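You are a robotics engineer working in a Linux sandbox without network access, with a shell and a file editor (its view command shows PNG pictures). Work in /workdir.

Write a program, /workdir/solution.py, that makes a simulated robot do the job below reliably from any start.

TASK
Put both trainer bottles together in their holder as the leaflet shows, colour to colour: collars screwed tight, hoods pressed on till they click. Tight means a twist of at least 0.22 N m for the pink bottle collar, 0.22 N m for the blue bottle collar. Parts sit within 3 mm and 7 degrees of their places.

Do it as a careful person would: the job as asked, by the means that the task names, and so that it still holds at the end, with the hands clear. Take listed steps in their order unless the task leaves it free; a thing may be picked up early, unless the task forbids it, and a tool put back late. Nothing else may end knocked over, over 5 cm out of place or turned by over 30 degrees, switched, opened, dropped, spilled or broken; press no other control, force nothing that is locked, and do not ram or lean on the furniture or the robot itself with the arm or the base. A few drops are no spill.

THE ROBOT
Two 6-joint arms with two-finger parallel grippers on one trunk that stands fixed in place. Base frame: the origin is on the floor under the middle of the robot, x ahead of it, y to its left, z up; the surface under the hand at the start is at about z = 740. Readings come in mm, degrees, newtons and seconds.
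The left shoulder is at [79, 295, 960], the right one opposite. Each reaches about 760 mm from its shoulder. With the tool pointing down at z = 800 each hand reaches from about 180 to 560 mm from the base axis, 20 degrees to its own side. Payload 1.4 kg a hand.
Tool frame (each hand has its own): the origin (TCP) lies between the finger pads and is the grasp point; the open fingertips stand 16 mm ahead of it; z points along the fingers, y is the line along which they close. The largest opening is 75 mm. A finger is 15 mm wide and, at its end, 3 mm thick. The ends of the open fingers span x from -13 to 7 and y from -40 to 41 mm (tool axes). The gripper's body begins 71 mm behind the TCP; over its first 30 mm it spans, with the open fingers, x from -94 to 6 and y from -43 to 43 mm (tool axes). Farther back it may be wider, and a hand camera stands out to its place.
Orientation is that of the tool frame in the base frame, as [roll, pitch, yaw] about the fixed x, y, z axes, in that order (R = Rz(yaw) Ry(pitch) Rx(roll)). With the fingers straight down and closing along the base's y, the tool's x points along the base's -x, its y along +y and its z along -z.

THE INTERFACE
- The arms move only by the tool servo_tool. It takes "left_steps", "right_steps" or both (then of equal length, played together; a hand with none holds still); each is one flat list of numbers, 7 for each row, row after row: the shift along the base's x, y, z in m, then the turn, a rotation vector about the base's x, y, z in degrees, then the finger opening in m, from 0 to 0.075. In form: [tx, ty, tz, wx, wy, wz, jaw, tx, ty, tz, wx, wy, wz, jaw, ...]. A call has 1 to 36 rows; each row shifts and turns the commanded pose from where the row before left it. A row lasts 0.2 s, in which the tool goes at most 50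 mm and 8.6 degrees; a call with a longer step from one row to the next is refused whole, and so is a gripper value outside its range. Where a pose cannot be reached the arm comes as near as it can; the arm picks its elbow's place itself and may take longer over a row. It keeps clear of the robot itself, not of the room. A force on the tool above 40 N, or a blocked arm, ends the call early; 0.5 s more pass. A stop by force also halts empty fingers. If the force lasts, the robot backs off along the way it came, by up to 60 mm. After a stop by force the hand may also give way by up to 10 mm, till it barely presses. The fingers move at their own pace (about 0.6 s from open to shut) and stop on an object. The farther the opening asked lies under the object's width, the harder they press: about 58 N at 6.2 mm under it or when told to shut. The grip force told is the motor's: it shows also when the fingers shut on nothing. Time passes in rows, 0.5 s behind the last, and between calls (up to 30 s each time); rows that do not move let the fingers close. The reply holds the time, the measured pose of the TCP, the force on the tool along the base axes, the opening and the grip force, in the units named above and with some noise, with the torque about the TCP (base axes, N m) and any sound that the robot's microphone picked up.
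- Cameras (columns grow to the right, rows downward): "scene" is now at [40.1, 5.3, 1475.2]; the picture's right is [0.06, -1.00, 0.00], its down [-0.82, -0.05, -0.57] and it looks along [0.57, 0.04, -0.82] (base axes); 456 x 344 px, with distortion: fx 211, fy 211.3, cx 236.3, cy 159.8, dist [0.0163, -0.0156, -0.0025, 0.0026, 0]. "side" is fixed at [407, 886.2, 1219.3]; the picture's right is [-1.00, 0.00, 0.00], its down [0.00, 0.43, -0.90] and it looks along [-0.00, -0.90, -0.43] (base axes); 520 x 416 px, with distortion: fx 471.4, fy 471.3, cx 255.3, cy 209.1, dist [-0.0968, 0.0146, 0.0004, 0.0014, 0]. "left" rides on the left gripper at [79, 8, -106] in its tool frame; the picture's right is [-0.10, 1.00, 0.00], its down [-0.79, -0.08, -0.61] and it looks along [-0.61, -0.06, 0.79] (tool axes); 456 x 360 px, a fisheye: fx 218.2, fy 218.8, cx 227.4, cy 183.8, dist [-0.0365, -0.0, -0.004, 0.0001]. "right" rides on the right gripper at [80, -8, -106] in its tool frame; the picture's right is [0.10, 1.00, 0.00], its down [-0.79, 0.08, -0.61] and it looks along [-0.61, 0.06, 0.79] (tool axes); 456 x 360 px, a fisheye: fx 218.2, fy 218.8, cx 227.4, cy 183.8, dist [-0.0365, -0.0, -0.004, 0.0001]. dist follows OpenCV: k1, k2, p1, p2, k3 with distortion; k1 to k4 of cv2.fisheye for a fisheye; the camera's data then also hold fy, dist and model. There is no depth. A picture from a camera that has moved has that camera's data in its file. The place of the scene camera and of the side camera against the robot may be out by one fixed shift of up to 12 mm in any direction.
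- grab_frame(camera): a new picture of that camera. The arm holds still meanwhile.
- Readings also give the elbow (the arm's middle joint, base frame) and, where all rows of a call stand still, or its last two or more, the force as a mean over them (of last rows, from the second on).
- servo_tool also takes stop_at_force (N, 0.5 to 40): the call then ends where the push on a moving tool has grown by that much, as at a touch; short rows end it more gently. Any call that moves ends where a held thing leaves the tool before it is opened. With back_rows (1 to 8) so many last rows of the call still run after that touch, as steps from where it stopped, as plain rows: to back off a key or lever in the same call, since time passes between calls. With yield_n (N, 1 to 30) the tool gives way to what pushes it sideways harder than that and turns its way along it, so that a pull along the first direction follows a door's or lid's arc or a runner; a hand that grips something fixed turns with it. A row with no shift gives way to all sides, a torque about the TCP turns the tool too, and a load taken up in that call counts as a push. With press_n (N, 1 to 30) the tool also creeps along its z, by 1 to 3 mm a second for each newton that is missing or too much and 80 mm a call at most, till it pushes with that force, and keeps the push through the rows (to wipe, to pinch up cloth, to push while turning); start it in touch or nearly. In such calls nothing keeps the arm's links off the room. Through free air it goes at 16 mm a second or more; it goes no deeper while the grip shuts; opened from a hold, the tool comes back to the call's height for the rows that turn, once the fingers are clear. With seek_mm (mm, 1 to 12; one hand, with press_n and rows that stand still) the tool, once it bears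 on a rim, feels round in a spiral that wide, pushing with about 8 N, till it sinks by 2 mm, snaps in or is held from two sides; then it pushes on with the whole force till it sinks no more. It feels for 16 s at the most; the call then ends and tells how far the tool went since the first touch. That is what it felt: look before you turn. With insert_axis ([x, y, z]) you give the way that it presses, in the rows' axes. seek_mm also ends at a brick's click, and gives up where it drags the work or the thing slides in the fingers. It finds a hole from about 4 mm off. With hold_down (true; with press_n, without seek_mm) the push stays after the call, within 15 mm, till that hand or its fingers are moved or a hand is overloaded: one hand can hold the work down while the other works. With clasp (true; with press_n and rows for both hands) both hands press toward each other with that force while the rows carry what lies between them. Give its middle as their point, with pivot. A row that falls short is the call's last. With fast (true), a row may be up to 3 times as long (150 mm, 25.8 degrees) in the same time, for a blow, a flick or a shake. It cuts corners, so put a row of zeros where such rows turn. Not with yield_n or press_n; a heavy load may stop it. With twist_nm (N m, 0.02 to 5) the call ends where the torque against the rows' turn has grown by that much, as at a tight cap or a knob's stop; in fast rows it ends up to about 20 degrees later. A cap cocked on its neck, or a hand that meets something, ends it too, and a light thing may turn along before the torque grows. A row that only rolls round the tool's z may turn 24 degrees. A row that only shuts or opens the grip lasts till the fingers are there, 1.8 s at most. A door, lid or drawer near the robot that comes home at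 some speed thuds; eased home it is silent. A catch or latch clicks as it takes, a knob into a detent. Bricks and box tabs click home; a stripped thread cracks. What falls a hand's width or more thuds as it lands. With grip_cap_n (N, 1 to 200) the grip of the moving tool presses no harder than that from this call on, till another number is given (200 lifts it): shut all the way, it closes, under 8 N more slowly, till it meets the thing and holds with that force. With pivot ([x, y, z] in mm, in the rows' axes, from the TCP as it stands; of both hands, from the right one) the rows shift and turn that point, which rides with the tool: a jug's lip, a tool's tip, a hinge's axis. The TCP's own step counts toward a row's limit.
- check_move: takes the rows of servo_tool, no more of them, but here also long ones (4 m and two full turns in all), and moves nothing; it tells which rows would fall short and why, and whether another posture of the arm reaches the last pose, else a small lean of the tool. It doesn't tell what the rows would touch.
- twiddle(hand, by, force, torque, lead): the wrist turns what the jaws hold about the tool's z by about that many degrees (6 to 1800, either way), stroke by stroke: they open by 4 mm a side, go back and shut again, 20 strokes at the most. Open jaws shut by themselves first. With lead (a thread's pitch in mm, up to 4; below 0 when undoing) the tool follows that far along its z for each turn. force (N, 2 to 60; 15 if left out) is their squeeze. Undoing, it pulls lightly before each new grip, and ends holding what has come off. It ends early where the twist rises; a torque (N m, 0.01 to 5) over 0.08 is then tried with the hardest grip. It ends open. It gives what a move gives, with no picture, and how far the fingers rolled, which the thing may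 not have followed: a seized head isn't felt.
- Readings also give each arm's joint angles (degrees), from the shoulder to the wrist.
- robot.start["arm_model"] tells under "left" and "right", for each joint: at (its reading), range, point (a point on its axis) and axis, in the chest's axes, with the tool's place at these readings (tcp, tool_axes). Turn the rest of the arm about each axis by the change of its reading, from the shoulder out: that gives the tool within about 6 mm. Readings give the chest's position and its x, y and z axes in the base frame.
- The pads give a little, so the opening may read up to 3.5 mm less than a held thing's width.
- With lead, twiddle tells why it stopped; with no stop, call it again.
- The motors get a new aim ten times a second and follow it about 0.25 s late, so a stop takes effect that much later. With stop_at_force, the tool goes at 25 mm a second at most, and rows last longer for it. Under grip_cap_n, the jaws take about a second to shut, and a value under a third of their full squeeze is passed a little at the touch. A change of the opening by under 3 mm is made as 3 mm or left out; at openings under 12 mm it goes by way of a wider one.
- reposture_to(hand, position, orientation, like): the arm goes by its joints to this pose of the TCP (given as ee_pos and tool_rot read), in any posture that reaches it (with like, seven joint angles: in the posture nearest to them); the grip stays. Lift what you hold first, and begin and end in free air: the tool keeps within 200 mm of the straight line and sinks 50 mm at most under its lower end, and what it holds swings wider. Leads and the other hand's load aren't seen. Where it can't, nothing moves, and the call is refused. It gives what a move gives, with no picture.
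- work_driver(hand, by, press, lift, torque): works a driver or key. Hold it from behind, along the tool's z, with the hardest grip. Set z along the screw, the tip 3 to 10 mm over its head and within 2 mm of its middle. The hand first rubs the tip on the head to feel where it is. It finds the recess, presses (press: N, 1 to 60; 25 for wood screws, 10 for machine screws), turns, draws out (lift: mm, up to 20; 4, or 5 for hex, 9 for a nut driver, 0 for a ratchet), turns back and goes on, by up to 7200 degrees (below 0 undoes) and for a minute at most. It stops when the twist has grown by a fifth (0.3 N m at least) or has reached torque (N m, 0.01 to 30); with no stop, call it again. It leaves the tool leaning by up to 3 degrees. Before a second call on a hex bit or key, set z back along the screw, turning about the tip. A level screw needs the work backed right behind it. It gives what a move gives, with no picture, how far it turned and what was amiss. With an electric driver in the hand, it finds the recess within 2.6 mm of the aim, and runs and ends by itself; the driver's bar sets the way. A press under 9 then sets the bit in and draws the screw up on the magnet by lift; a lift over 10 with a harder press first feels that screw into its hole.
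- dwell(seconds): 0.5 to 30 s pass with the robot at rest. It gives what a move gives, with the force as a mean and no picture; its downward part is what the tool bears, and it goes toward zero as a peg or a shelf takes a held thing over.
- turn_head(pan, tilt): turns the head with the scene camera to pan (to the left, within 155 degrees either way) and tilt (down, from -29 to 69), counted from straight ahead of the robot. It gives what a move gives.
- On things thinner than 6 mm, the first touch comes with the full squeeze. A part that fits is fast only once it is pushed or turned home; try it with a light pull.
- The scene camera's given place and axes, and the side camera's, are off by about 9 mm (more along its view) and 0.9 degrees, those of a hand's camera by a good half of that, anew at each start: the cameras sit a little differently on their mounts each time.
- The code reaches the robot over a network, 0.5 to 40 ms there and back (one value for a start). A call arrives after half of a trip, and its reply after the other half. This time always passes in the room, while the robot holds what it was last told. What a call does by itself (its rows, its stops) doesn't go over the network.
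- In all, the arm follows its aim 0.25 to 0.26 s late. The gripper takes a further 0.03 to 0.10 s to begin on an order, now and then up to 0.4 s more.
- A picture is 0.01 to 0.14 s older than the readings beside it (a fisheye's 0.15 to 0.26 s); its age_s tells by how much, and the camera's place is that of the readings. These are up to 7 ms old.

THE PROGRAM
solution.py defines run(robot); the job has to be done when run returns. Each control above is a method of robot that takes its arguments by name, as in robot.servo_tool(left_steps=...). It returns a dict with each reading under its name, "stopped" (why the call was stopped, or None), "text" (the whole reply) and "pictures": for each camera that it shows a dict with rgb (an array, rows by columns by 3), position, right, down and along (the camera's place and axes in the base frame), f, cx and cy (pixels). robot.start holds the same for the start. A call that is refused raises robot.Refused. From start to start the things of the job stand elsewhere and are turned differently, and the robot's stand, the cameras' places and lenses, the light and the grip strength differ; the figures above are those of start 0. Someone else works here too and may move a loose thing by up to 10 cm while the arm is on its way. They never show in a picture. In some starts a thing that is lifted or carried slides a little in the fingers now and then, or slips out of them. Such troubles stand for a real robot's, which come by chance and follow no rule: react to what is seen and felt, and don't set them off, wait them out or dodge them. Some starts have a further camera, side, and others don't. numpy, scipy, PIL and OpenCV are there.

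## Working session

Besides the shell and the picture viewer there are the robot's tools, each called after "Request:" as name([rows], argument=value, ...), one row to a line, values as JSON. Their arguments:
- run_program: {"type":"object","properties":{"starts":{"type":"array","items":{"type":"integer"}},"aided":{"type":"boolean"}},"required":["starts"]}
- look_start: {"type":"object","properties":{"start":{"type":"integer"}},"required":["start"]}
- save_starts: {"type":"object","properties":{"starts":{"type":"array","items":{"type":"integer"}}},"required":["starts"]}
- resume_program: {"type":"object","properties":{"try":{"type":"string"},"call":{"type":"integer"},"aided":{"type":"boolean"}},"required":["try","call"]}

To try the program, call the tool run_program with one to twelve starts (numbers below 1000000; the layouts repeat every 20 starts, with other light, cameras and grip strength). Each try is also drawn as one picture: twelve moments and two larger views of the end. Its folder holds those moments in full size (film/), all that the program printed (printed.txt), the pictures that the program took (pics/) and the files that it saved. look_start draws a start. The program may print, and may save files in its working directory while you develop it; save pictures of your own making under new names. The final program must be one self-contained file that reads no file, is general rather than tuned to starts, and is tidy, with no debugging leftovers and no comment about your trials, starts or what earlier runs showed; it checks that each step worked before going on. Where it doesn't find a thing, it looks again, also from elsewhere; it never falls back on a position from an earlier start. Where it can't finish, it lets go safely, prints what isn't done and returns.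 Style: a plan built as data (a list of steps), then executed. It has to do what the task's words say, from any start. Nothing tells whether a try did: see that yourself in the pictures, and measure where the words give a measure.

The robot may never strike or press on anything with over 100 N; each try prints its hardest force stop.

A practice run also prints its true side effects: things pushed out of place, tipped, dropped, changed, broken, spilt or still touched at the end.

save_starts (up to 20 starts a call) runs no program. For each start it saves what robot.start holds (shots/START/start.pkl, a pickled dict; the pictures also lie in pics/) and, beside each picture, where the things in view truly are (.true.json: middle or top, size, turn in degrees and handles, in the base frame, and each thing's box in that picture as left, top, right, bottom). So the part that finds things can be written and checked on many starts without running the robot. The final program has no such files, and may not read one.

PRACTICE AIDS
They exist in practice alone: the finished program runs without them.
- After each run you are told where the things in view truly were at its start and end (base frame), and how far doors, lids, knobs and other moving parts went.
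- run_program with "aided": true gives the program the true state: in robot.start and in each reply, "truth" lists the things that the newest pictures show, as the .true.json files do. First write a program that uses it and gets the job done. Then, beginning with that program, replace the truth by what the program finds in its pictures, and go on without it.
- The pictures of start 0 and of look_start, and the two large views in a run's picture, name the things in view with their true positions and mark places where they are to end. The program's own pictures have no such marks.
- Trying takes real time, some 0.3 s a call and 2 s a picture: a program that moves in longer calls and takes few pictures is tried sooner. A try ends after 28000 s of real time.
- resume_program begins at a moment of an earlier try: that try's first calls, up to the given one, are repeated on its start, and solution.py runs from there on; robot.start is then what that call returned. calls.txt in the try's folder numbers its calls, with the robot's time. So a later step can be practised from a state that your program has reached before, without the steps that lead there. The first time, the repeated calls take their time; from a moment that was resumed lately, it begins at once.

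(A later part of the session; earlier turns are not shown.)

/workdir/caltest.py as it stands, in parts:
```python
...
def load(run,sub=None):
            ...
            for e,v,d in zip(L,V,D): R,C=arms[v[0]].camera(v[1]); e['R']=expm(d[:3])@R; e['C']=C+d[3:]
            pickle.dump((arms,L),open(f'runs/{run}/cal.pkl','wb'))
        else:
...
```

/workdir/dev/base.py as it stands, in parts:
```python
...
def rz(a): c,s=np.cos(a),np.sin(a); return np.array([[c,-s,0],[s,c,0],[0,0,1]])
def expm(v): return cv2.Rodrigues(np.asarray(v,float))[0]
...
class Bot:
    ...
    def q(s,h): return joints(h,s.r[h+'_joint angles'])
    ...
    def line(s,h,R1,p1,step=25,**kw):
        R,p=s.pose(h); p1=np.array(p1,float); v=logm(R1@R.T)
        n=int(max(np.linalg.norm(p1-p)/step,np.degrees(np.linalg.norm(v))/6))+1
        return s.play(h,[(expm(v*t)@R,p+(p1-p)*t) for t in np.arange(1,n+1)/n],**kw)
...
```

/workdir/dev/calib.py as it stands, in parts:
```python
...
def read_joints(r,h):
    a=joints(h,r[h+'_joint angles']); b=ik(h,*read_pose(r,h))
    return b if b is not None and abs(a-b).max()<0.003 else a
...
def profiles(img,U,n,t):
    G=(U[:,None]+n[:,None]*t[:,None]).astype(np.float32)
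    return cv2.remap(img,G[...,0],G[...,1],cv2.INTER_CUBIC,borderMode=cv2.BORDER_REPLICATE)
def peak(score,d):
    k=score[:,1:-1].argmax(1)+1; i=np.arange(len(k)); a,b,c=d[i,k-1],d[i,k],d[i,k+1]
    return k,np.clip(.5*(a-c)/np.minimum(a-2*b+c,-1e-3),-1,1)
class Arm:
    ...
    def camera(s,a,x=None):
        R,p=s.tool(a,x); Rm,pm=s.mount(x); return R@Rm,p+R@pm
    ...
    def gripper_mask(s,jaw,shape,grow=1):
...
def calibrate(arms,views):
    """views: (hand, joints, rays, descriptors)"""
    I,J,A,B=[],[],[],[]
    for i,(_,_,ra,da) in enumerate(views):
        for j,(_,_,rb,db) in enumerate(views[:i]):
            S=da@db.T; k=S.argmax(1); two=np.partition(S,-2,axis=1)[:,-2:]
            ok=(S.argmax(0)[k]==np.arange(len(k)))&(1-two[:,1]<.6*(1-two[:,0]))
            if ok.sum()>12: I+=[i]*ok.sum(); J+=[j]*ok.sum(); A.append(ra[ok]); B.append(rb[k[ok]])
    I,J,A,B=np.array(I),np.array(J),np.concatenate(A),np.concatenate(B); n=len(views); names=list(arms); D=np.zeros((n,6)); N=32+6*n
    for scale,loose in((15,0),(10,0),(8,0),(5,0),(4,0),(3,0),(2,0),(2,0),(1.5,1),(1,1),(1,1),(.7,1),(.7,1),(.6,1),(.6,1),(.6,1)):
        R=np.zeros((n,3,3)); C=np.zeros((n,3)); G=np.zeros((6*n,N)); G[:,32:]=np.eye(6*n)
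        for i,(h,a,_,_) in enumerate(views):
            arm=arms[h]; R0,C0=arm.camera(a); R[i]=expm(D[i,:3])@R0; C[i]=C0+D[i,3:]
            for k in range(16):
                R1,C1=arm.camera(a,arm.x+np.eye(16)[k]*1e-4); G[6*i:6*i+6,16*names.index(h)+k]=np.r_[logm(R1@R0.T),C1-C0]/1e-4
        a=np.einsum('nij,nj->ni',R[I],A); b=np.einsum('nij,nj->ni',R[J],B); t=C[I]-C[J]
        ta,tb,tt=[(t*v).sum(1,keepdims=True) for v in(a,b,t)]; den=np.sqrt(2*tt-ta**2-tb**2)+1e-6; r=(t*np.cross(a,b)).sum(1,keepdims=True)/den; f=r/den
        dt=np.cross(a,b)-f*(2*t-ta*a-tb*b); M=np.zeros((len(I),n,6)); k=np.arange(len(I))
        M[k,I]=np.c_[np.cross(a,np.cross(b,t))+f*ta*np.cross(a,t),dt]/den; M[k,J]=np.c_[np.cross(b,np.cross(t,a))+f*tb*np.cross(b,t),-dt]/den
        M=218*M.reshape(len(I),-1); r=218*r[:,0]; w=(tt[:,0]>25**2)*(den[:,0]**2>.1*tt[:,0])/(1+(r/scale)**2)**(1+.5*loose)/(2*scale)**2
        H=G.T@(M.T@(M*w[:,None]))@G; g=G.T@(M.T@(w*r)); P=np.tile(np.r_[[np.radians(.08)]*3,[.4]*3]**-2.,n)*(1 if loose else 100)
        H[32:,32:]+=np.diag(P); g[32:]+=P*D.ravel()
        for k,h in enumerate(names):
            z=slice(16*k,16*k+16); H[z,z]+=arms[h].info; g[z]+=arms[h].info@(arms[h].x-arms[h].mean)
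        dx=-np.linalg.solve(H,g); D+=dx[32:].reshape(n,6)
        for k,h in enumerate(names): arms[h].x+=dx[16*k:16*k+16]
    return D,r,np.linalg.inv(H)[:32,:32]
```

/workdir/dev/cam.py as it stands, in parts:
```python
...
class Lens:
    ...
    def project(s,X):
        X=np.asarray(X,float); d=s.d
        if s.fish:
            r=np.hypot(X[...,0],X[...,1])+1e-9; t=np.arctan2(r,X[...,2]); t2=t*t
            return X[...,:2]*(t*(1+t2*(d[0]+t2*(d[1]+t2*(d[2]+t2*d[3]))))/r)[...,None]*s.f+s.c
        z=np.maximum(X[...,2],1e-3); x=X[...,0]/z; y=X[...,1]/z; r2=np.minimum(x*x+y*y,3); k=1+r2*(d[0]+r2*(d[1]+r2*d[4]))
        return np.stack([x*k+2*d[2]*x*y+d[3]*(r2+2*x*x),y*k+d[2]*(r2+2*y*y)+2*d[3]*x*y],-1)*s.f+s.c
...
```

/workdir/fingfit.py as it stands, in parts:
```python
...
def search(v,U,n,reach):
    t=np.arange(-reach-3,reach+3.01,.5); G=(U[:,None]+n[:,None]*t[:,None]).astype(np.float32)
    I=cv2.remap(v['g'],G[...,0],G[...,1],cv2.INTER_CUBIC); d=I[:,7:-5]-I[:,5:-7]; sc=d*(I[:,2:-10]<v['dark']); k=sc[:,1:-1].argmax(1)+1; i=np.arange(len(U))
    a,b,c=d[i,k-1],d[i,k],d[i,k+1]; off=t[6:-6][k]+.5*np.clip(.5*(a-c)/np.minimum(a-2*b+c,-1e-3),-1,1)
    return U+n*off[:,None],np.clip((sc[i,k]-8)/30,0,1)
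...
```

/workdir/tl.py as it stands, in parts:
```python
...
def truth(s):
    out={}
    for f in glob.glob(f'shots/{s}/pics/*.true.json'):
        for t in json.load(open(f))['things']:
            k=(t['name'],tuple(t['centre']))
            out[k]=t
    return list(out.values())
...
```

```bash
cd /workdir; R=$(ls -d runs/* | tail -1); cut -c1-220 $R/out.txt; cat > show.py <<'E'
import sys,pickle,cv2,numpy as np,re
# show.py run regex scale cols x0,y0,x1,y1
L=pickle.load(open(f'{sys.argv[1]}/log.pkl','rb')); sc=float(sys.argv[3]); cols=int(sys.argv[4]); c=[int(x) for x in sys.argv[5].split(',')] if len(sys.argv)>5 else [0,0,456,360]
ims=[]
for i,e in enumerate(L):
    if re.search(sys.argv[2],f"{i}:{e['cam']}:{e['tag']}"):
        im=e['pic']['rgb'][c[1]:c[3],c[0]:c[2],::-1]
        if e['cam'] in('left','right'): im=im[::-1,::-1]
        im=cv2.resize(im,None,fx=sc,fy=sc,interpolation=cv2.INTER_CUBIC); cv2.putText(im,f"{i} {e['cam'][0]} {e['tag']}",(3,14),0,0.5,(0,255,255),1); ims.append(im)
H=max(i.shape[0] for i in ims);W=max(i.shape[1] for i in ims); rows=(len(ims)+cols-1)//cols
o=np.zeros((rows*H,cols*W,3),np.uint8)
for k,i in enumerate(ims): o[k//cols*H:k//cols*H+i.shape[0],k%cols*W:k%cols*W+i.shape[1]]=i
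cv2.imwrite('v/a.png',o)
E
python3 show.py $R 'side|held' 2 4 130,80,330,230
```

```text
pink bottle collar [ 0.9 -0.5  0.3]
  grip 51.1 16.3 [0.0, 0.5, 0.1]
   {'name': 'pink bottle collar', 'centre': [361.0, 286.0, 926.0], 'size': [52.0, 51.0, 25.0], 'yaw': -93.0, 'tilt': 0, 'foot_top_z': [913.0, 938.0]} [364.8 274.3 929.9]
   {'name': 'pink bottle collar', 'centre': [380.0, 94.0, 967.0], 'size': [52.0, 51.0, 25.0], 'yaw': -132.0, 'tilt': 2, 'foot_top_z': [953.0, 980.0]} [379.3  83.5 970.3] 51.1
pink teat hood [ 5.2  4.4 -0.8]
  grip 0.2 0.1 [0.7, 0.7, -0.2]
   {'name': 'pink teat hood', 'centre': [396.0, 382.0, 766.0], 'size': [54.0, 52.0, 44.0], 'yaw': -91.0, 'tilt': 0, 'foot_top_z': [744.0, 788.0]} [364.2 376.  928.6]
   {'name': 'pink teat hood', 'centre': [396.0, 382.0, 766.0], 'size': [54.0, 52.0, 44.0], 'yaw': -91.0, 'tilt': 0, 'foot_top_z': [744.0, 788.0]} [376.3  82.5 969.3] 0.0
wide teat [ 0.5  0.3 -0.2]
  grip 0.0 10.2 [0.3, -0.2, -0.4]
   {'name': 'wide teat', 'centre': [442.0, 319.0, 764.0], 'size': [39.0, 39.0, 40.0], 'yaw': -94.0, 'tilt': 0, 'foot_top_z': [744.0, 784.0]} [428.1 322.  928.5]
   {'name': 'wide teat', 'centre': [442.0, 319.0, 764.0], 'size': [39.0, 39.0, 40.0], 'yaw': -94.0, 'tilt': 0, 'foot_top_z': [744.0, 784.0]} [378.3  82.8 969.5] 0.0
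vent straw [ 0.1 -0.3 -0.8]
  grip 0.0 30.9 [0.1, -0.9, -0.2]
   {'name': 'vent straw', 'centre': [433.0, 436.0, 793.0], 'size': [41.0, 41.0, 98.0], 'yaw': -83.0, 'tilt': 0, 'foot_top_z': [744.0, 841.0]} [412.2 438.5 929.5]
   {'name': 'vent straw', 'centre': [433.0, 436.0, 793.0], 'size': [41.0, 41.0, 98.0], 'yaw': -83.0, 'tilt': 0, 'foot_top_z': [744.0, 841.0]} [380.2  82.6 968.5] 0.0
pink handle ring [-1.3 -1.1 29.7]
  grip 0.0 40.9 [0.1, 3.3, 13.4]
   {'name': 'pink handle ring', 'centre': [521.0, 369.0, 777.0], 'size': [117.0, 51.0, 63.0], 'yaw': -96.0, 'tilt': 0, 'foot_top_z': [746.0, 809.0]} [502.8 392.  868.6]
   {'name': 'pink handle ring', 'centre': [521.0, 369.0, 777.0], 'size': [117.0, 51.0, 63.0], 'yaw': -96.0, 'tilt': 0, 'foot_top_z': [746.0, 809.0]} [378.   81.7 970.5] 0.0
pink trainer [ 12.8 -18.1  26.3]
  grip 0.0 40.6 [-0.2, 0.8, 1.5]
   {'name': 'pink trainer bottle', 'centre': [533.0, 229.0, 800.0], 'size': [54.0, 54.0, 112.0], 'yaw': -95.0, 'tilt': 0, 'foot_top_z': [744.0, 856.0]} [499.9 270.5 925.9]
   {'name': 'pink trainer bottle', 'centre': [533.0, 229.0, 800.0], 'size': [54.0, 54.0, 112.0], 'yaw': -95.0, 'tilt': 0, 'foot_top_z': [744.0, 856.0]} [380.5  83.3 971.6] 0.0
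```

View /workdir/v/a.png

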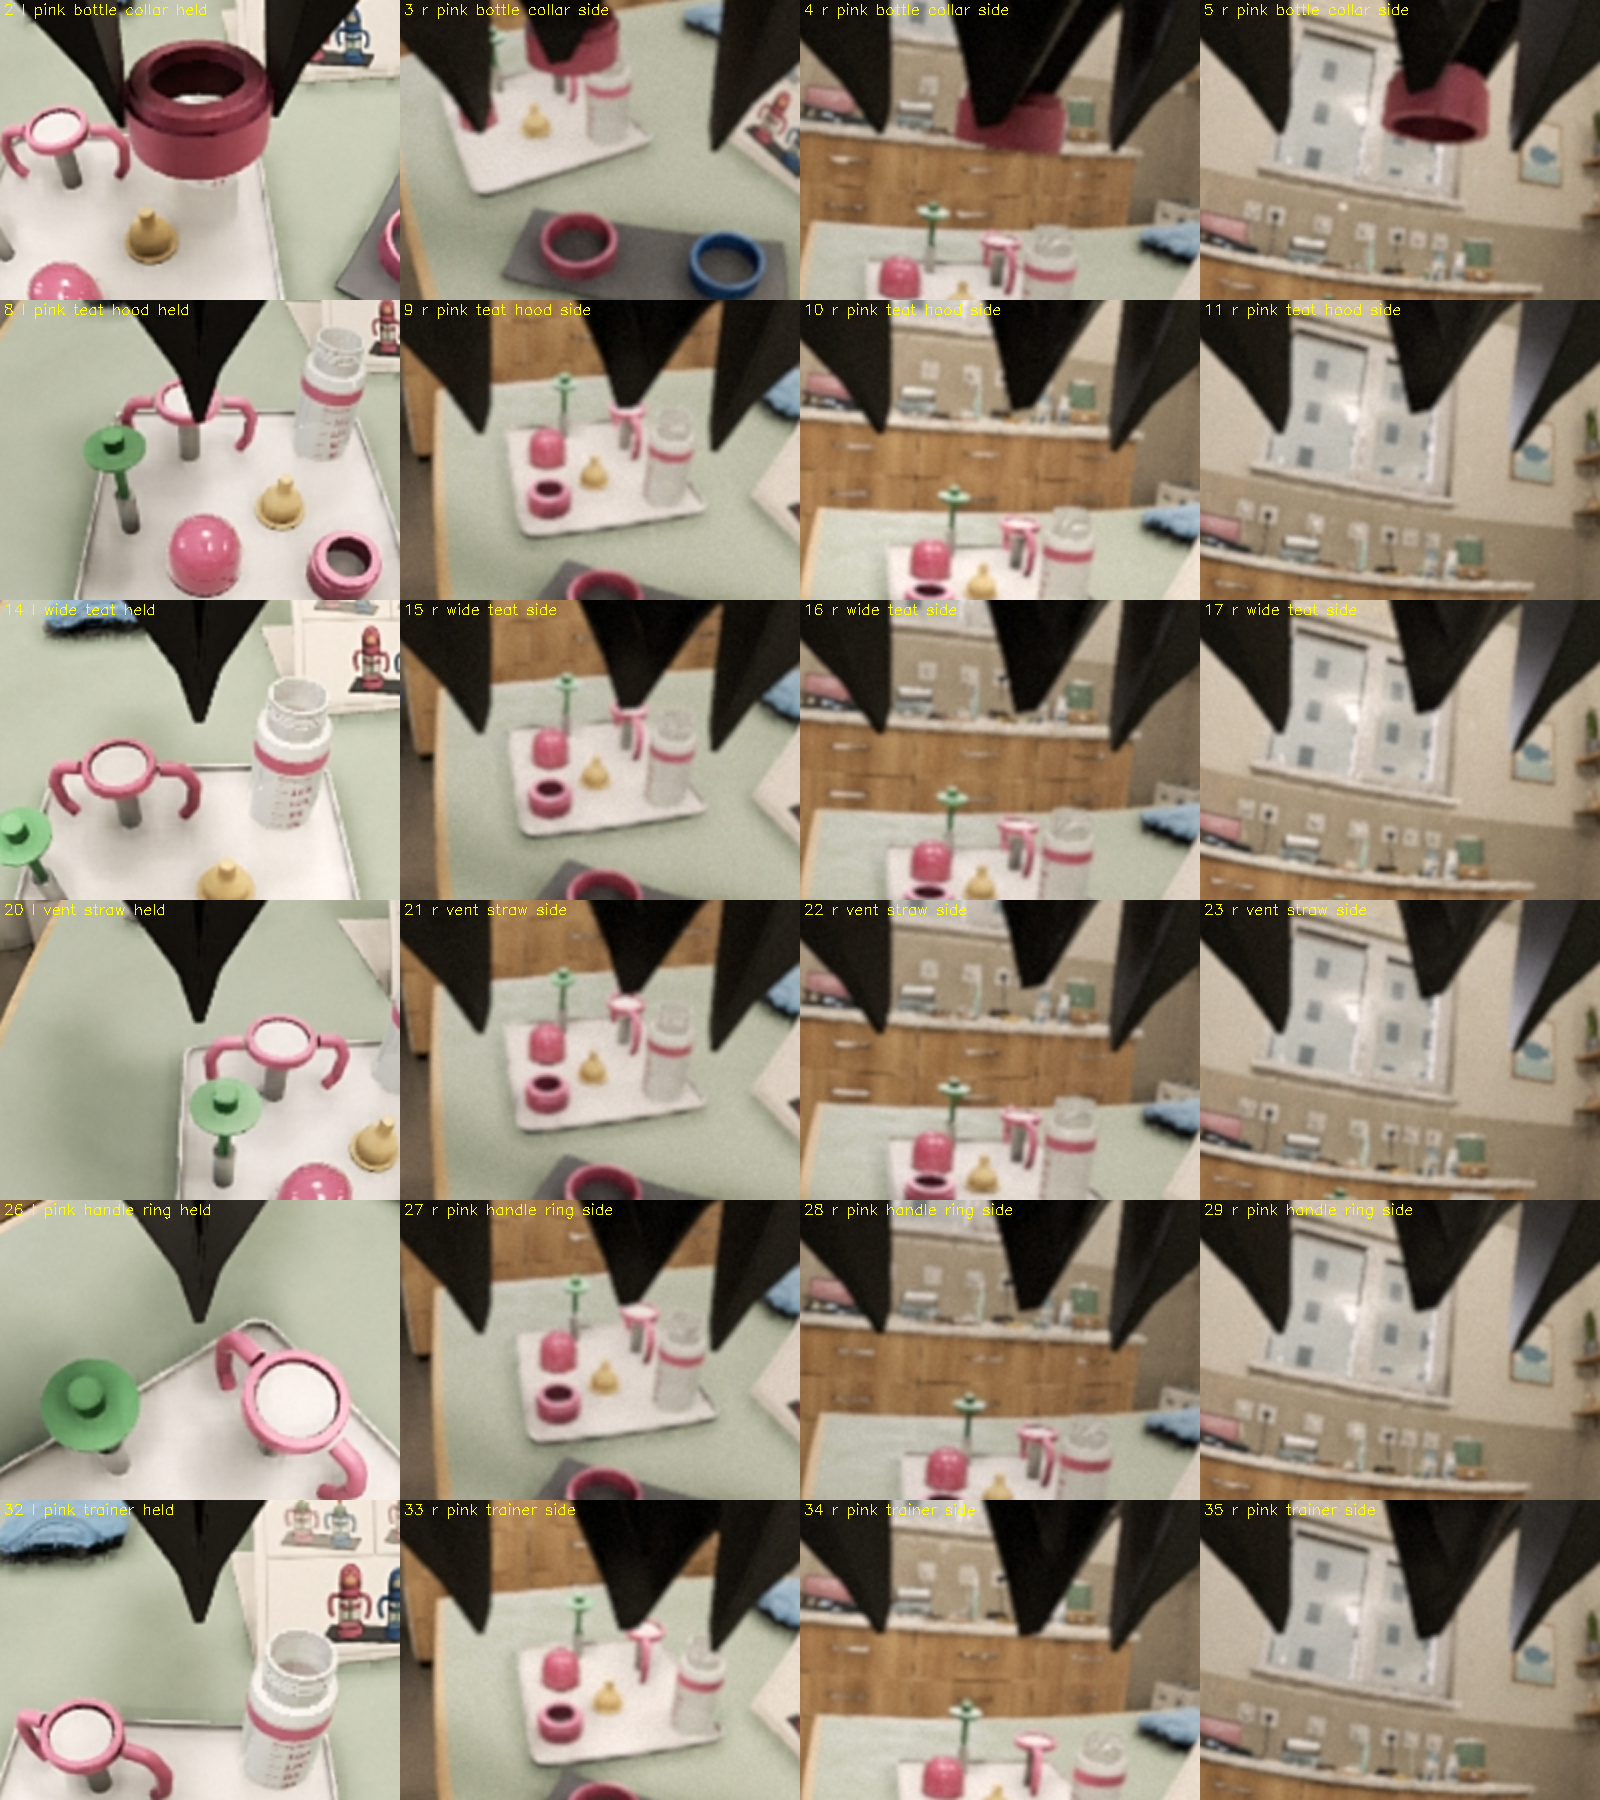

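```bash
cd /workdir; for r in 004_start1 004_start9 005_start1; do echo $r; ls -l --time-style=+%T runs/$r/pics/*.png | awk '{print $6, $7}' | sed 's#runs/.*/##; s/.png//' | sed -n '1p;5~5p' | tr '\n' ';'; ls -l --time-style=+%T runs/$r/film.png runs/$r/solution.py runs/$r/log.pkl | awk '{print $6, $7}'; done; awk 'NR%15==0' runs/005_start1/calls.txt | tr '\n' ';'
python3 - <<'E'
import sys; sys.path.insert(0,'dev')
from calib import *
arms,L=pickle.load(open('runs/004_start1/cal.pkl','rb')); ims=[]
L5=pickle.load(open('runs/005_start1/log.pkl','rb'))
for e in [L[0],L[6],L[22],L[28],L[15],L5[0]]:
    h=e['cam']; R,C=arms[h].camera(read_joints(e['r'],h)); im=e['pic']['rgb'][:,:,::-1].copy()
    for t in L[0]['truth']+L[22]['truth']:
        c=np.array(t['centre']); U=arms[h].lens.project((np.array([[*c[:2],z] for z in t['foot_top_z']])-C)@R).astype(int)
        cv2.line(im,tuple(U[0]),tuple(U[1]),(0,0,0),1)
    ims.append(im)
cv2.imwrite('v/a.png',np.vstack([np.hstack(ims[:3]),np.hstack(ims[3:])]))
E
```

```text
004_start1
00:00:00 000_left;00:00:00 004_scene;00:00:00 015_left;00:00:00 027_left;00:00:00 043_left;00:00:00 055_left;00:00:00 069_left;00:00:00 082_right;00:00:00 093_right;00:00:00 107_right;00:00:00 120_right;00:00:00 133_right;00:00:00 runs/004_start1/film.png
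09:07:30 runs/004_start1/log.pkl
08:54:26 runs/004_start1/solution.py
004_start9
00:00:00 000_left;00:00:00 004_scene;00:00:00 015_left;00:00:00 027_left;00:00:00 043_left;00:00:00 055_left;00:00:00 069_left;00:00:00 082_right;00:00:00 093_right;00:00:00 107_right;00:00:00 120_right;00:00:00 133_right;00:00:00 runs/004_start9/film.png
09:07:22 runs/004_start9/log.pkl
08:54:26 runs/004_start9/solution.py
005_start1
00:00:00 000_left;00:00:00 006_left;00:00:00 025_right;00:00:00 060_right;00:00:00 095_right;00:00:00 126_left;00:00:00 157_left;00:00:00 187_left;00:00:00 204_right;00:00:00 runs/005_start1/film.png
09:40:39 runs/005_start1/log.pkl
09:18:54 runs/005_start1/solution.py
15 24.9 s servo_tool;30 55.0 s servo_tool;45 80.0 s servo_tool;60 111.9 s servo_tool;75 134.6 s servo_tool;90 165.0 s servo_tool;105 188.1 s servo_tool;120 220.4 s servo_tool;135 249.8 s servo_tool;150 285.5 s servo_tool;165 309.6 s servo_tool;180 338.7 s servo_tool;
```

View /workdir/v/a.png

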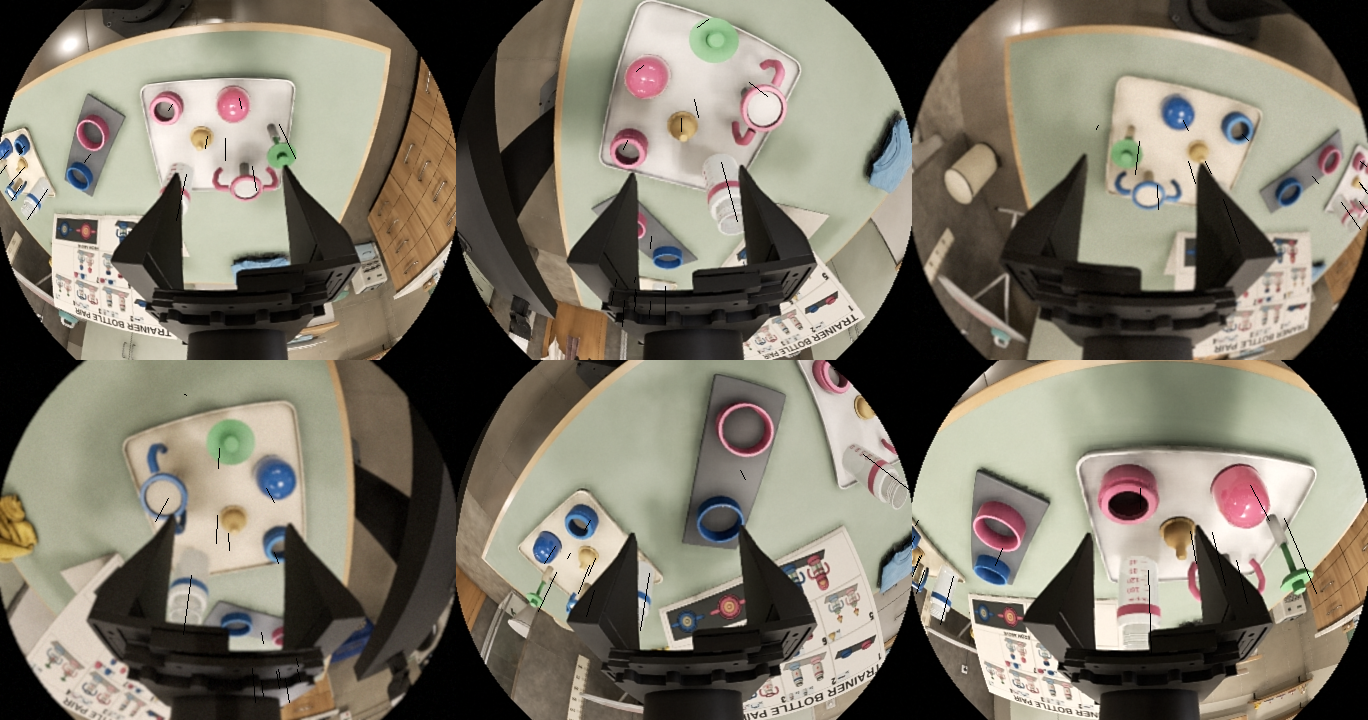

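```bash
cd /workdir; python3 - <<'E'
import pickle,cv2,numpy as np
L=[e for e in pickle.load(open('runs/004_start1/log.pkl','rb')) if e['cam']=='left' and e['tag']=='cal']
L5=pickle.load(open('runs/005_start1/log.pkl','rb'))
def c(e,x,y,w=110,sc=4):
    im=e['pic']['rgb'][y:y+w,x:x+w,::-1]; im=(255*(im/255)**0.8).astype(np.uint8); return cv2.resize(im[::-1,::-1],(440,440),interpolation=cv2.INTER_LANCZOS4)
ims=[c(L5[2],175,120),c(L[2],195,35,120),c(L[2],280,30,110),c(L[2],85,35,125),c(L[3],150,0,70),c(L[6],170,5,120),c(L[11],165,0,140),c(L5[7],150,110,160),c(L5[13],150,110,160)]
cv2.imwrite('v/a.png',np.vstack([np.hstack(ims[i:i+3]) for i in(0,3,6)]))
E
```

```text
(no output)
```

View /workdir/v/a.png

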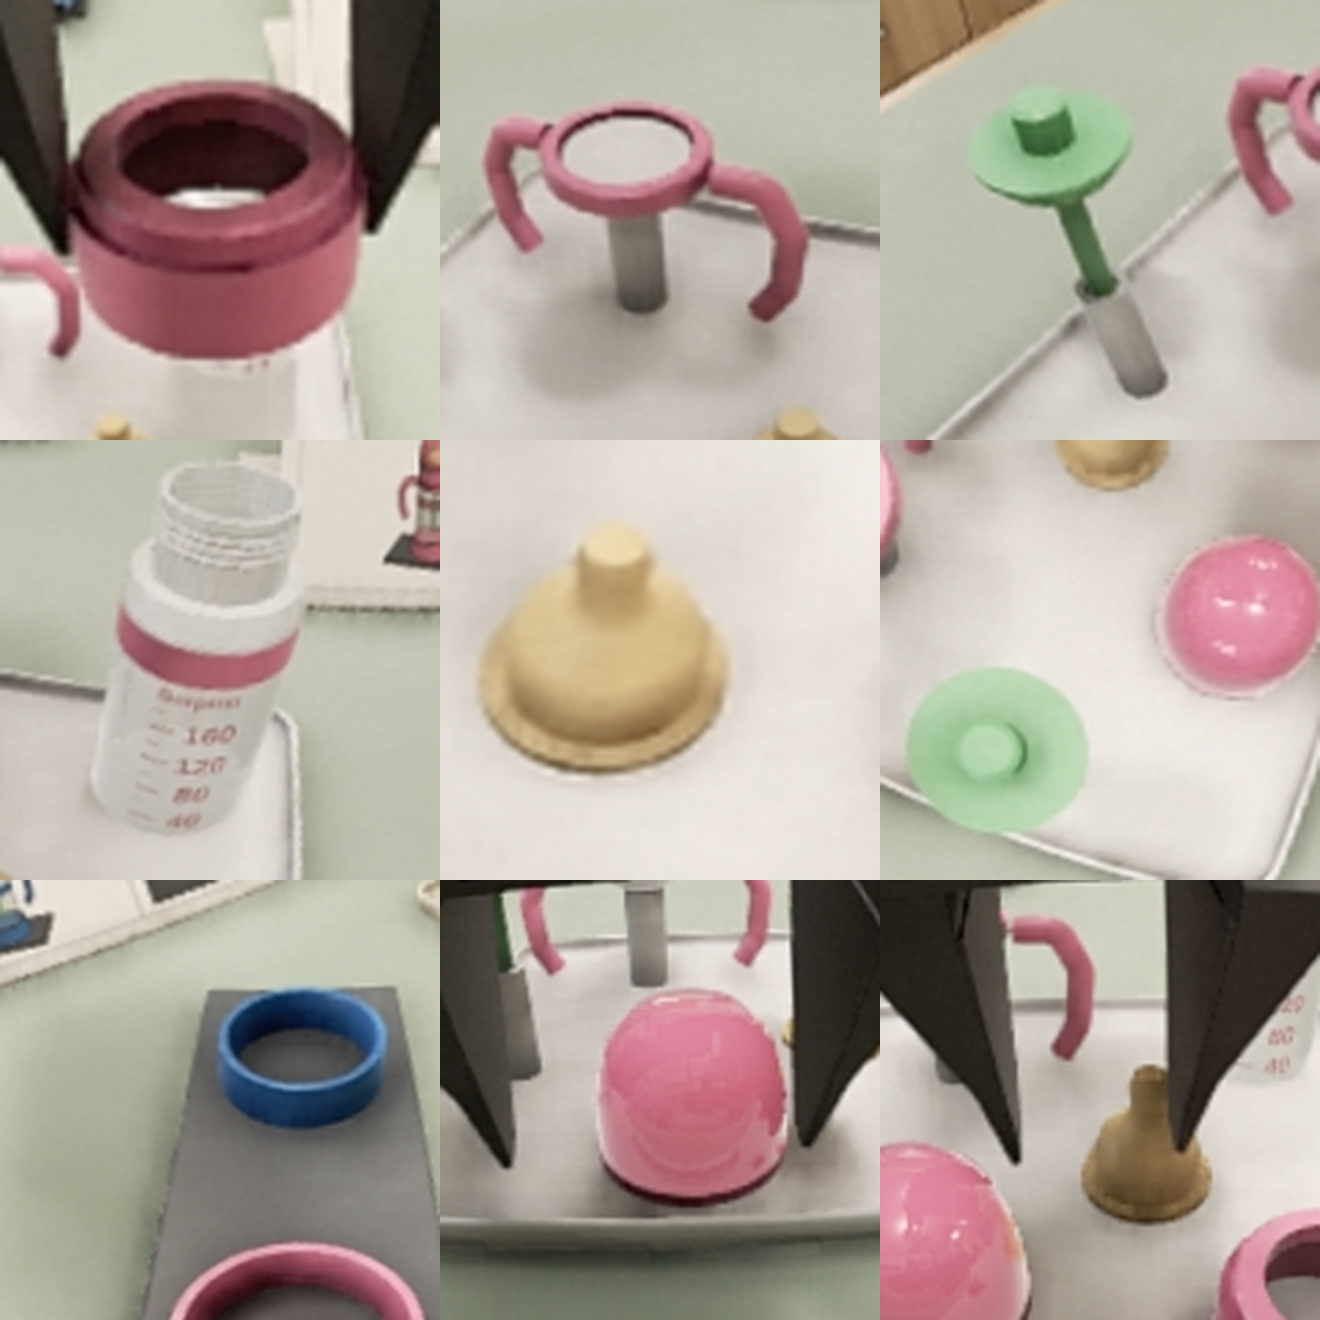

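```bash
cd /workdir; cat > dev/track.py <<'E'
from calib import *
class Shape:
    """A turned part: closed profile (r, z, coloured), counter-clockwise, plus optional handle tubes."""
    def __init__(s,profile,tube=None,tube_r=0):
        P=np.array(profile,float); s.P=P[:,:2]; s.paint=P[:,2].astype(int) if P.shape[1]>2 else np.ones(len(P),int)
        d=np.roll(s.P,-1,0)-s.P; s.len=np.linalg.norm(d,axis=1); s.d=d; s.n=np.c_[d[:,1],-d[:,0]]/s.len[:,None]
        s.tube=None if tube is None else np.array(tube,float); s.tube_r=tube_r
        ext=s.P if tube is None else np.r_[s.P,s.tube+[tube_r,-tube_r]]
        s.lo,s.hi,s.r=ext[:,1].min(),ext[:,1].max(),ext[:,0].max(); s.mid=np.array([0,0,(s.lo+s.hi)/2]); s.rad=np.hypot(s.r,(s.hi-s.lo)/2)+1
        s._grid=None
    def grids(s):
        if s._grid is None:
            g=np.zeros((int((s.hi-s.lo+4)*4),int((s.r+2)*4)),np.uint8); cell=lambda p:np.round((p-[0,s.lo-2])*4).astype(np.int32)
            cv2.fillPoly(g,[cell(s.P)],1)
            for a,b,c in zip(s.P,s.P+s.d,s.paint): cv2.line(g,cell(a),cell(b),1 if c>0 else 2,1)
            if (s.paint<=0).any(): g[g>0]=2
            t=None
            if s.tube is not None:
                t=np.ones_like(g); cv2.polylines(t,[cell(s.tube)],False,0); t=cv2.distanceTransform(t,cv2.DIST_L2,5)/4
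            s._grid=g,t
        return s._grid
    def solid(s,X):
        g,t=s.grids(); iz=np.clip(((X[...,2]-s.lo+2)*4+.5).astype(int),0,g.shape[0]-1); col=lambda r:np.minimum((r*4+.5).astype(int),g.shape[1]-1)
        out=g[iz,col(np.hypot(X[...,0],X[...,1]))]
        return out if t is None else out|(np.hypot(t[iz,col(abs(X[...,0]))],X[...,1])<s.tube_r)
    def outline(s,C,step=2.):
        """Edge points seen from C (own frame): points, outward normals of the coloured side, kind (1 coloured, 0 white, 2 paint border)."""
        X,N,K=[],[],[]; rho=np.hypot(C[0],C[1])+1e-9; a0=np.arctan2(C[1],C[0])
        def ring(r,z,nr,nz,a): return np.c_[r*np.cos(a),r*np.sin(a),z+0*a],np.c_[nr*np.cos(a),nr*np.sin(a),nz+0*a]
        for i,(r,z) in enumerate(s.P):
            n0,n1,p0,p1=s.n[i-1],s.n[i],s.paint[i-1],s.paint[i]
            if r>1 and min(p0,p1)>=0:
                a=np.linspace(0,2*np.pi,int(2*np.pi*r/step)+3,endpoint=False); u=rho*np.cos(a)-r; f0,f1=n0[0]*u+n0[1]*(C[2]-z),n1[0]*u+n1[1]*(C[2]-z)
                if p0!=p1: keep=(f0>0)&(f1>0); m=s.d[i]/s.len[i] if p0 else -s.d[i-1]/s.len[i-1]; kind=2
                else: keep=(f0*f1<0)&(n0[0]*n1[1]-n0[1]*n1[0]>0); m=n0+n1; kind=p0
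                x,n=ring(r,z,m[0],m[1],a[keep]+a0); X.append(x); K+=[kind]*len(x)
                t=np.c_[-x[:,1],x[:,0],0*x[:,0]]; v=np.cross(t,x-C); N.append(v*np.sign((v*n).sum(1,keepdims=True)))
            if abs(n1[0])>.05 and p1>=0 and max(r,r+s.d[i,0])>1:
                c=(r-n1[1]*(C[2]-z)/n1[0])/rho
                if abs(c)<1:
                    m=max(1,int(s.len[i]/step+.5)); q=s.P[i]+s.d[i]*((np.arange(m)+.5)/m)[:,None]
                    for g in(1,-1): x,n=ring(q[:,0],q[:,1],*n1,np.full(m,a0+g*np.arccos(c))); X.append(x); N.append(n); K+=[p1]*m
        if s.tube is not None:
            for a,b in zip(s.tube,s.tube[1:]):
                m=max(1,int(np.linalg.norm(b-a)/step/1.5+.5)); q=a+(b-a)*((np.arange(m)+.5)/m)[:,None]
                for g in(1,-1):
                    x=np.c_[g*q[:,0],0*q[:,0],q[:,1]]; n=np.cross([g*(b-a)[0],0,(b-a)[1]],x-C); n/=np.linalg.norm(n,axis=1,keepdims=True)
                    X+=[x+n*s.tube_r,x-n*s.tube_r]; N+=[n,-n]; K+=[1]*2*m
        N=np.concatenate(N); return np.concatenate(X),N/np.linalg.norm(N,axis=1,keepdims=True),np.array(K)
DIM=dict(collar=[25.5,18,22.8,25,16.5,21.5],hood=[26,20,24.5,21,15,8,44],teat=[19.5,2.5,15.5,10,13,9.5,5,28,4.7,40],straw=[3.5,20.5,86,88,6.5,98],
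         ring=[25.5,21,6,4.4,40,1,51,-6,54.5,-22,52,-41,44,-55],bottle=[26.5,66,78,87,92,19,112,17.5,26.8],well=[32,28,28,5])
def make(kind,v):
    if kind=='collar': return Shape([(v[5],0),(v[0],0),(v[0],v[1]),(v[2],v[1]),(v[2],v[3]),(v[4],v[3]),(v[4],20),(v[5],20)])
    if kind=='hood': return Shape([(0,0),(v[0],0),(v[0],v[1]),(v[2],28),(v[3],35),(v[4],40.5),(v[5],v[6]-1),(0,v[6])])
    if kind=='teat': return Shape([(0,0),(v[0],0),(v[0],v[1]),(v[2],v[1]),(v[2],v[3]),(v[4],17),(v[5],22),(v[6],v[7]),(v[8],v[9]),(0,v[9])])
    if kind=='straw': return Shape([(0,0,-1),(v[0],0,-1),(v[0],44,-1),(v[0],46,1),(v[0],v[2],1),(v[1],v[2],1),(v[1],v[3],1),(v[4],v[3],1),(v[4],v[5],1),(0,v[5],-1)])
    if kind=='ring': return Shape([(v[1],0),(v[0],0),(v[0],v[2]),(v[1],v[2])],[(29,v[5]+1)]+list(np.reshape(v[4:],(-1,2))),v[3])
    if kind=='bottle': return Shape([(0,0,0),(v[0]-1,0,0),(v[0],2,0),(v[8],v[1],1),(v[8],v[2],0),(v[0],v[3],0),(v[5],v[4],0),(v[5],v[6],0),(v[7],v[6],0),(v[7],90,-1),(0,90,-1)])
    if kind=='well': return Shape([(v[1],v[3]),(v[0],v[3]),(v[0],v[2]),(v[1],v[2])])
SHAPES={k:make(k,v) for k,v in DIM.items()}
def tint(I,colour):
    """How surely pixels have the colour, 0 to 1."""
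    r,g,b=I[...,0],I[...,1],I[...,2]; t=r+g+b+45
    if colour=='pink': v=np.minimum((r-g-.6*np.maximum(g-b,0))/t/.075,2-10*(g-b)/t)
    elif colour=='blue': v=(b-r)/t/.07
    elif colour=='green': v=(g-np.maximum(r,b))/t/.055
    else: v=np.minimum((np.minimum(r,g)-b)/t/.075,(r-g)/t/.02+.5)
    return np.clip(v*2-1,0,1)
class Part:
    def __init__(s,kind,colour,p,R=None):
        s.kind,s.colour,s.p,s.R=kind,colour,np.array(p,float),np.eye(3) if R is None else R
    @property
    def shape(s): return SHAPES[s.kind]
def hits(part,C,D):
    """Distance along the unit rays D from C to the part and what is met there (1 colour, 2 white)."""
    sh=part.shape; c=(C-part.p)@part.R; d=D@part.R; t0=d@(sh.mid-c); near=np.linalg.norm(c+d*t0[:,None]-sh.mid,axis=1)<sh.rad
    T=np.full(len(D),np.inf); what=np.zeros(len(D),int)
    if near.any():
        t=(t0[near,None]+np.arange(-sh.rad,sh.rad,.9)).astype(np.float32); m=sh.solid(c.astype(np.float32)+d[near,None].astype(np.float32)*t[...,None]); k=(m>0).argmax(1); i=np.arange(len(k))
        what[near]=m[i,k]; T[near]=np.where(m[i,k]>0,t[i,k],np.inf)
    return T,what
def visible(part,view,others,step=None):
    """The part's edge points that show in the view, in the part's frame."""
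    C=view.C; dist=np.linalg.norm(part.p+part.R@part.shape.mid-C); X,N,K=part.shape.outline((C-part.p)@part.R,step or max(1.5,dist/110))
    W=(X+N*max(.8,dist/200))@part.R.T+part.p; U=view.project(W); ok=view.shows(U); idx=np.nonzero(ok)[0]
    D=W[idx]-C; far=np.linalg.norm(D,axis=1); D/=far[:,None]
    for o in [part]+[o for o in others if o is not part]:
        T,what=hits(o,C,D); same=(what==1)&(o.colour==part.colour)
        ok[idx[(T<far-np.where(K[idx]==2,8 if o is part else 0,0))|(same&(K[idx]==1))|((what==2)&(K[idx]==0))]]=False
    return X[ok],N[ok],K[ok]
class View:
    def __init__(s,rgb,lens,R,C,mask=None):
        s.img=rgb.astype(np.float32); s.lens=lens; s.R=R; s.C=C; s.mask=np.zeros(rgb.shape[:2],bool) if mask is None else mask
        if lens.fish: v,u=np.indices(s.mask.shape); s.mask=s.mask|(np.hypot(u-lens.c[0],v-lens.c[1])>220)
    def project(s,W): return s.lens.project((W-s.C)@s.R)
    def shows(s,U):
        h,w=s.mask.shape; ok=(U>3).all(1)&(U[:,0]<w-4)&(U[:,1]<h-4); i=np.round(U[ok]).astype(int); ok[ok]=~s.mask[i[:,1],i[:,0]]; return ok
def edges(part,view,pts,reach):
    """Offsets (px) from the points to the picture's edges, their weights and the offsets' change with a shift of each point."""
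    X,N,K=pts; W=X@part.R.T+part.p; U=view.project(W); G=np.stack([view.project(W+e*.1)-U for e in np.eye(3)],-1)*10
    Nw=N@part.R.T; t=np.einsum('nij,nj->ni',G,np.cross(Nw,W-view.C)); n=np.c_[t[:,1],-t[:,0]]; n/=np.linalg.norm(n,axis=1,keepdims=True)+1e-12
    n*=np.sign(np.einsum('ni,nij,nj->n',n,G,Nw))[:,None]
    t=np.arange(-reach-3,reach+3.01,.5); I=profiles(view.img,U,n,t); d=np.linalg.norm(I[:,7:-5]-I[:,5:-7],axis=2); c=tint(I,part.colour)
    gate=np.maximum(c[:,3:-9],c[:,1:-11])*(1-np.minimum(c[:,9:-3],c[:,11:-1])); white=(K==0)[:,None]
    gate=np.where(white,(I[:,3:-9].min(2)>.8*I[:,3:-9].max(2))*(1-c[:,3:-9]),gate)
    top=np.ones(d.shape); top[:,1:-1]=(d[:,1:-1]>=d[:,2:])&(d[:,1:-1]>=d[:,:-2]); sc=np.sqrt(d)*gate*top/(1+(t[6:-6]/reach/1.3)**2)
    k,sub=peak(sc,d); i=np.arange(len(k)); off=t[6:-6][k]+.5*sub
    w=gate[i,k]*top[i,k]*np.clip((d[i,k]-5)/20,0,1)*np.where(white[:,0],.3,1)
    return off,w,np.einsum('ni,nij->nj',n,G),W,U,n
def draw(view,parts,sc=3,reach=2):
    im=cv2.resize(view.img[:,:,::-1].astype(np.uint8),None,fx=sc,fy=sc,interpolation=cv2.INTER_CUBIC)
    for p in parts:
        pts=visible(p,view,parts)
        if len(pts[0])<3: continue
        off,w,_,_,U,n=edges(p,view,pts,reach)
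        for u,m,o,k in zip(U,n,off,w):
            cv2.circle(im,tuple(np.round((u+.5)*sc-.5).astype(int)),1,(0,0,0) if k>.1 else (0,255,255),-1)
            if k>.1 and abs(o)>.6: cv2.line(im,tuple(np.round((u+.5)*sc-.5).astype(int)),tuple(np.round((u+m*o+.5)*sc-.5).astype(int)),(0,0,255),1)
    return im
def truth_parts(T):
    out=[]
    for t in T:
        n=t['name']; c=np.array(t['centre']); z=t['foot_top_z']; R=rz(np.radians(t['yaw'])); col='pink' if 'pink' in n else 'blue'; f=np.r_[c[:2],z[0]]
        if 'holder' in n: out+=[Part('well','pink',f-R[:,0]*65),Part('well','blue',f+R[:,0]*65)]
        elif 'collar' in n: out.append(Part('collar',col,f))
        elif 'hood' in n: out.append(Part('hood',col,f))
        elif 'wide teat' in n: out.append(Part('teat','yellow',f))
        elif 'straw' in n: out.append(Part('straw','green',f))
        elif 'ring' in n: out.append(Part('ring',col,f+[0,0,57],R))
        elif 'trainer bottle' in n and 'leaf' not in n: out.append(Part('bottle',col,f))
    return out
E
cat > shapefit.py <<'E'
import sys,time; sys.path.insert(0,'dev')
from track import *
import track, tl
np.set_printoptions(precision=2,suppress=True,linewidth=190)
run=sys.argv[1]; arms,L=pickle.load(open(f'runs/{run}/cal.pkl','rb')); parts=truth_parts(tl.truth(int(run.split('start')[1])))
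P0=[p.p.copy() for p in parts]
V=[View(e['pic']['rgb'],arms[e['cam']].lens,e['R'],e['C'],arms[e['cam']].gripper_mask(75,(360,456),2)) for e in L]
# global shift first
for reach in(14,14,10,8,6,4):
    H=np.eye(6)*1e-3; b=np.zeros(6); c0=np.array([450,50,780])
    for v in V[::2]:
        for p in parts:
            pts=visible(p,v,[],5)
            if len(pts[0])<8 or p.kind in('bottle','ring'): continue
            off,w,G,W,_,_=edges(p,v,pts,reach); w=w/(1+(off/reach*3)**2); J=-np.c_[np.cross(W-c0,G),G]; H+=J.T@(J*w[:,None]); b+=J.T@(w*off)
    d=np.linalg.solve(H,b)
    for v in V: v.R=expm(d[:3])@v.R; v.C=expm(d[:3])@(v.C-c0)+c0+d[3:]
    print(reach,d*[57,57,57,1,1,1])
pickle.dump(([(v.R,v.C) for v in V]),open(f'runs/{run}/poses0.pkl','wb'))
cv2.imwrite('v/a.png',np.vstack([np.hstack([draw(V[i],parts,2)[:520] for i in k]) for k in((1,2),(5,23))]))
E
time python3 shapefit.py 004_start1
```

```text
14 [ 0.15 -0.48  1.24  1.89  9.91  7.65]
14 [-0.14 -0.27  0.59  0.08  4.37  3.15]
10 [-0.05  0.12  0.07  0.08  0.56  0.17]
8 [-0.01  0.06  0.01  0.03  0.11  0.  ]
6 [-0.    0.03 -0.   -0.    0.02 -0.03]
4 [ 0.    0.04  0.   -0.02  0.   -0.07]
real	0m3.984s
user	0m3.740s
sys	0m0.304s
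```

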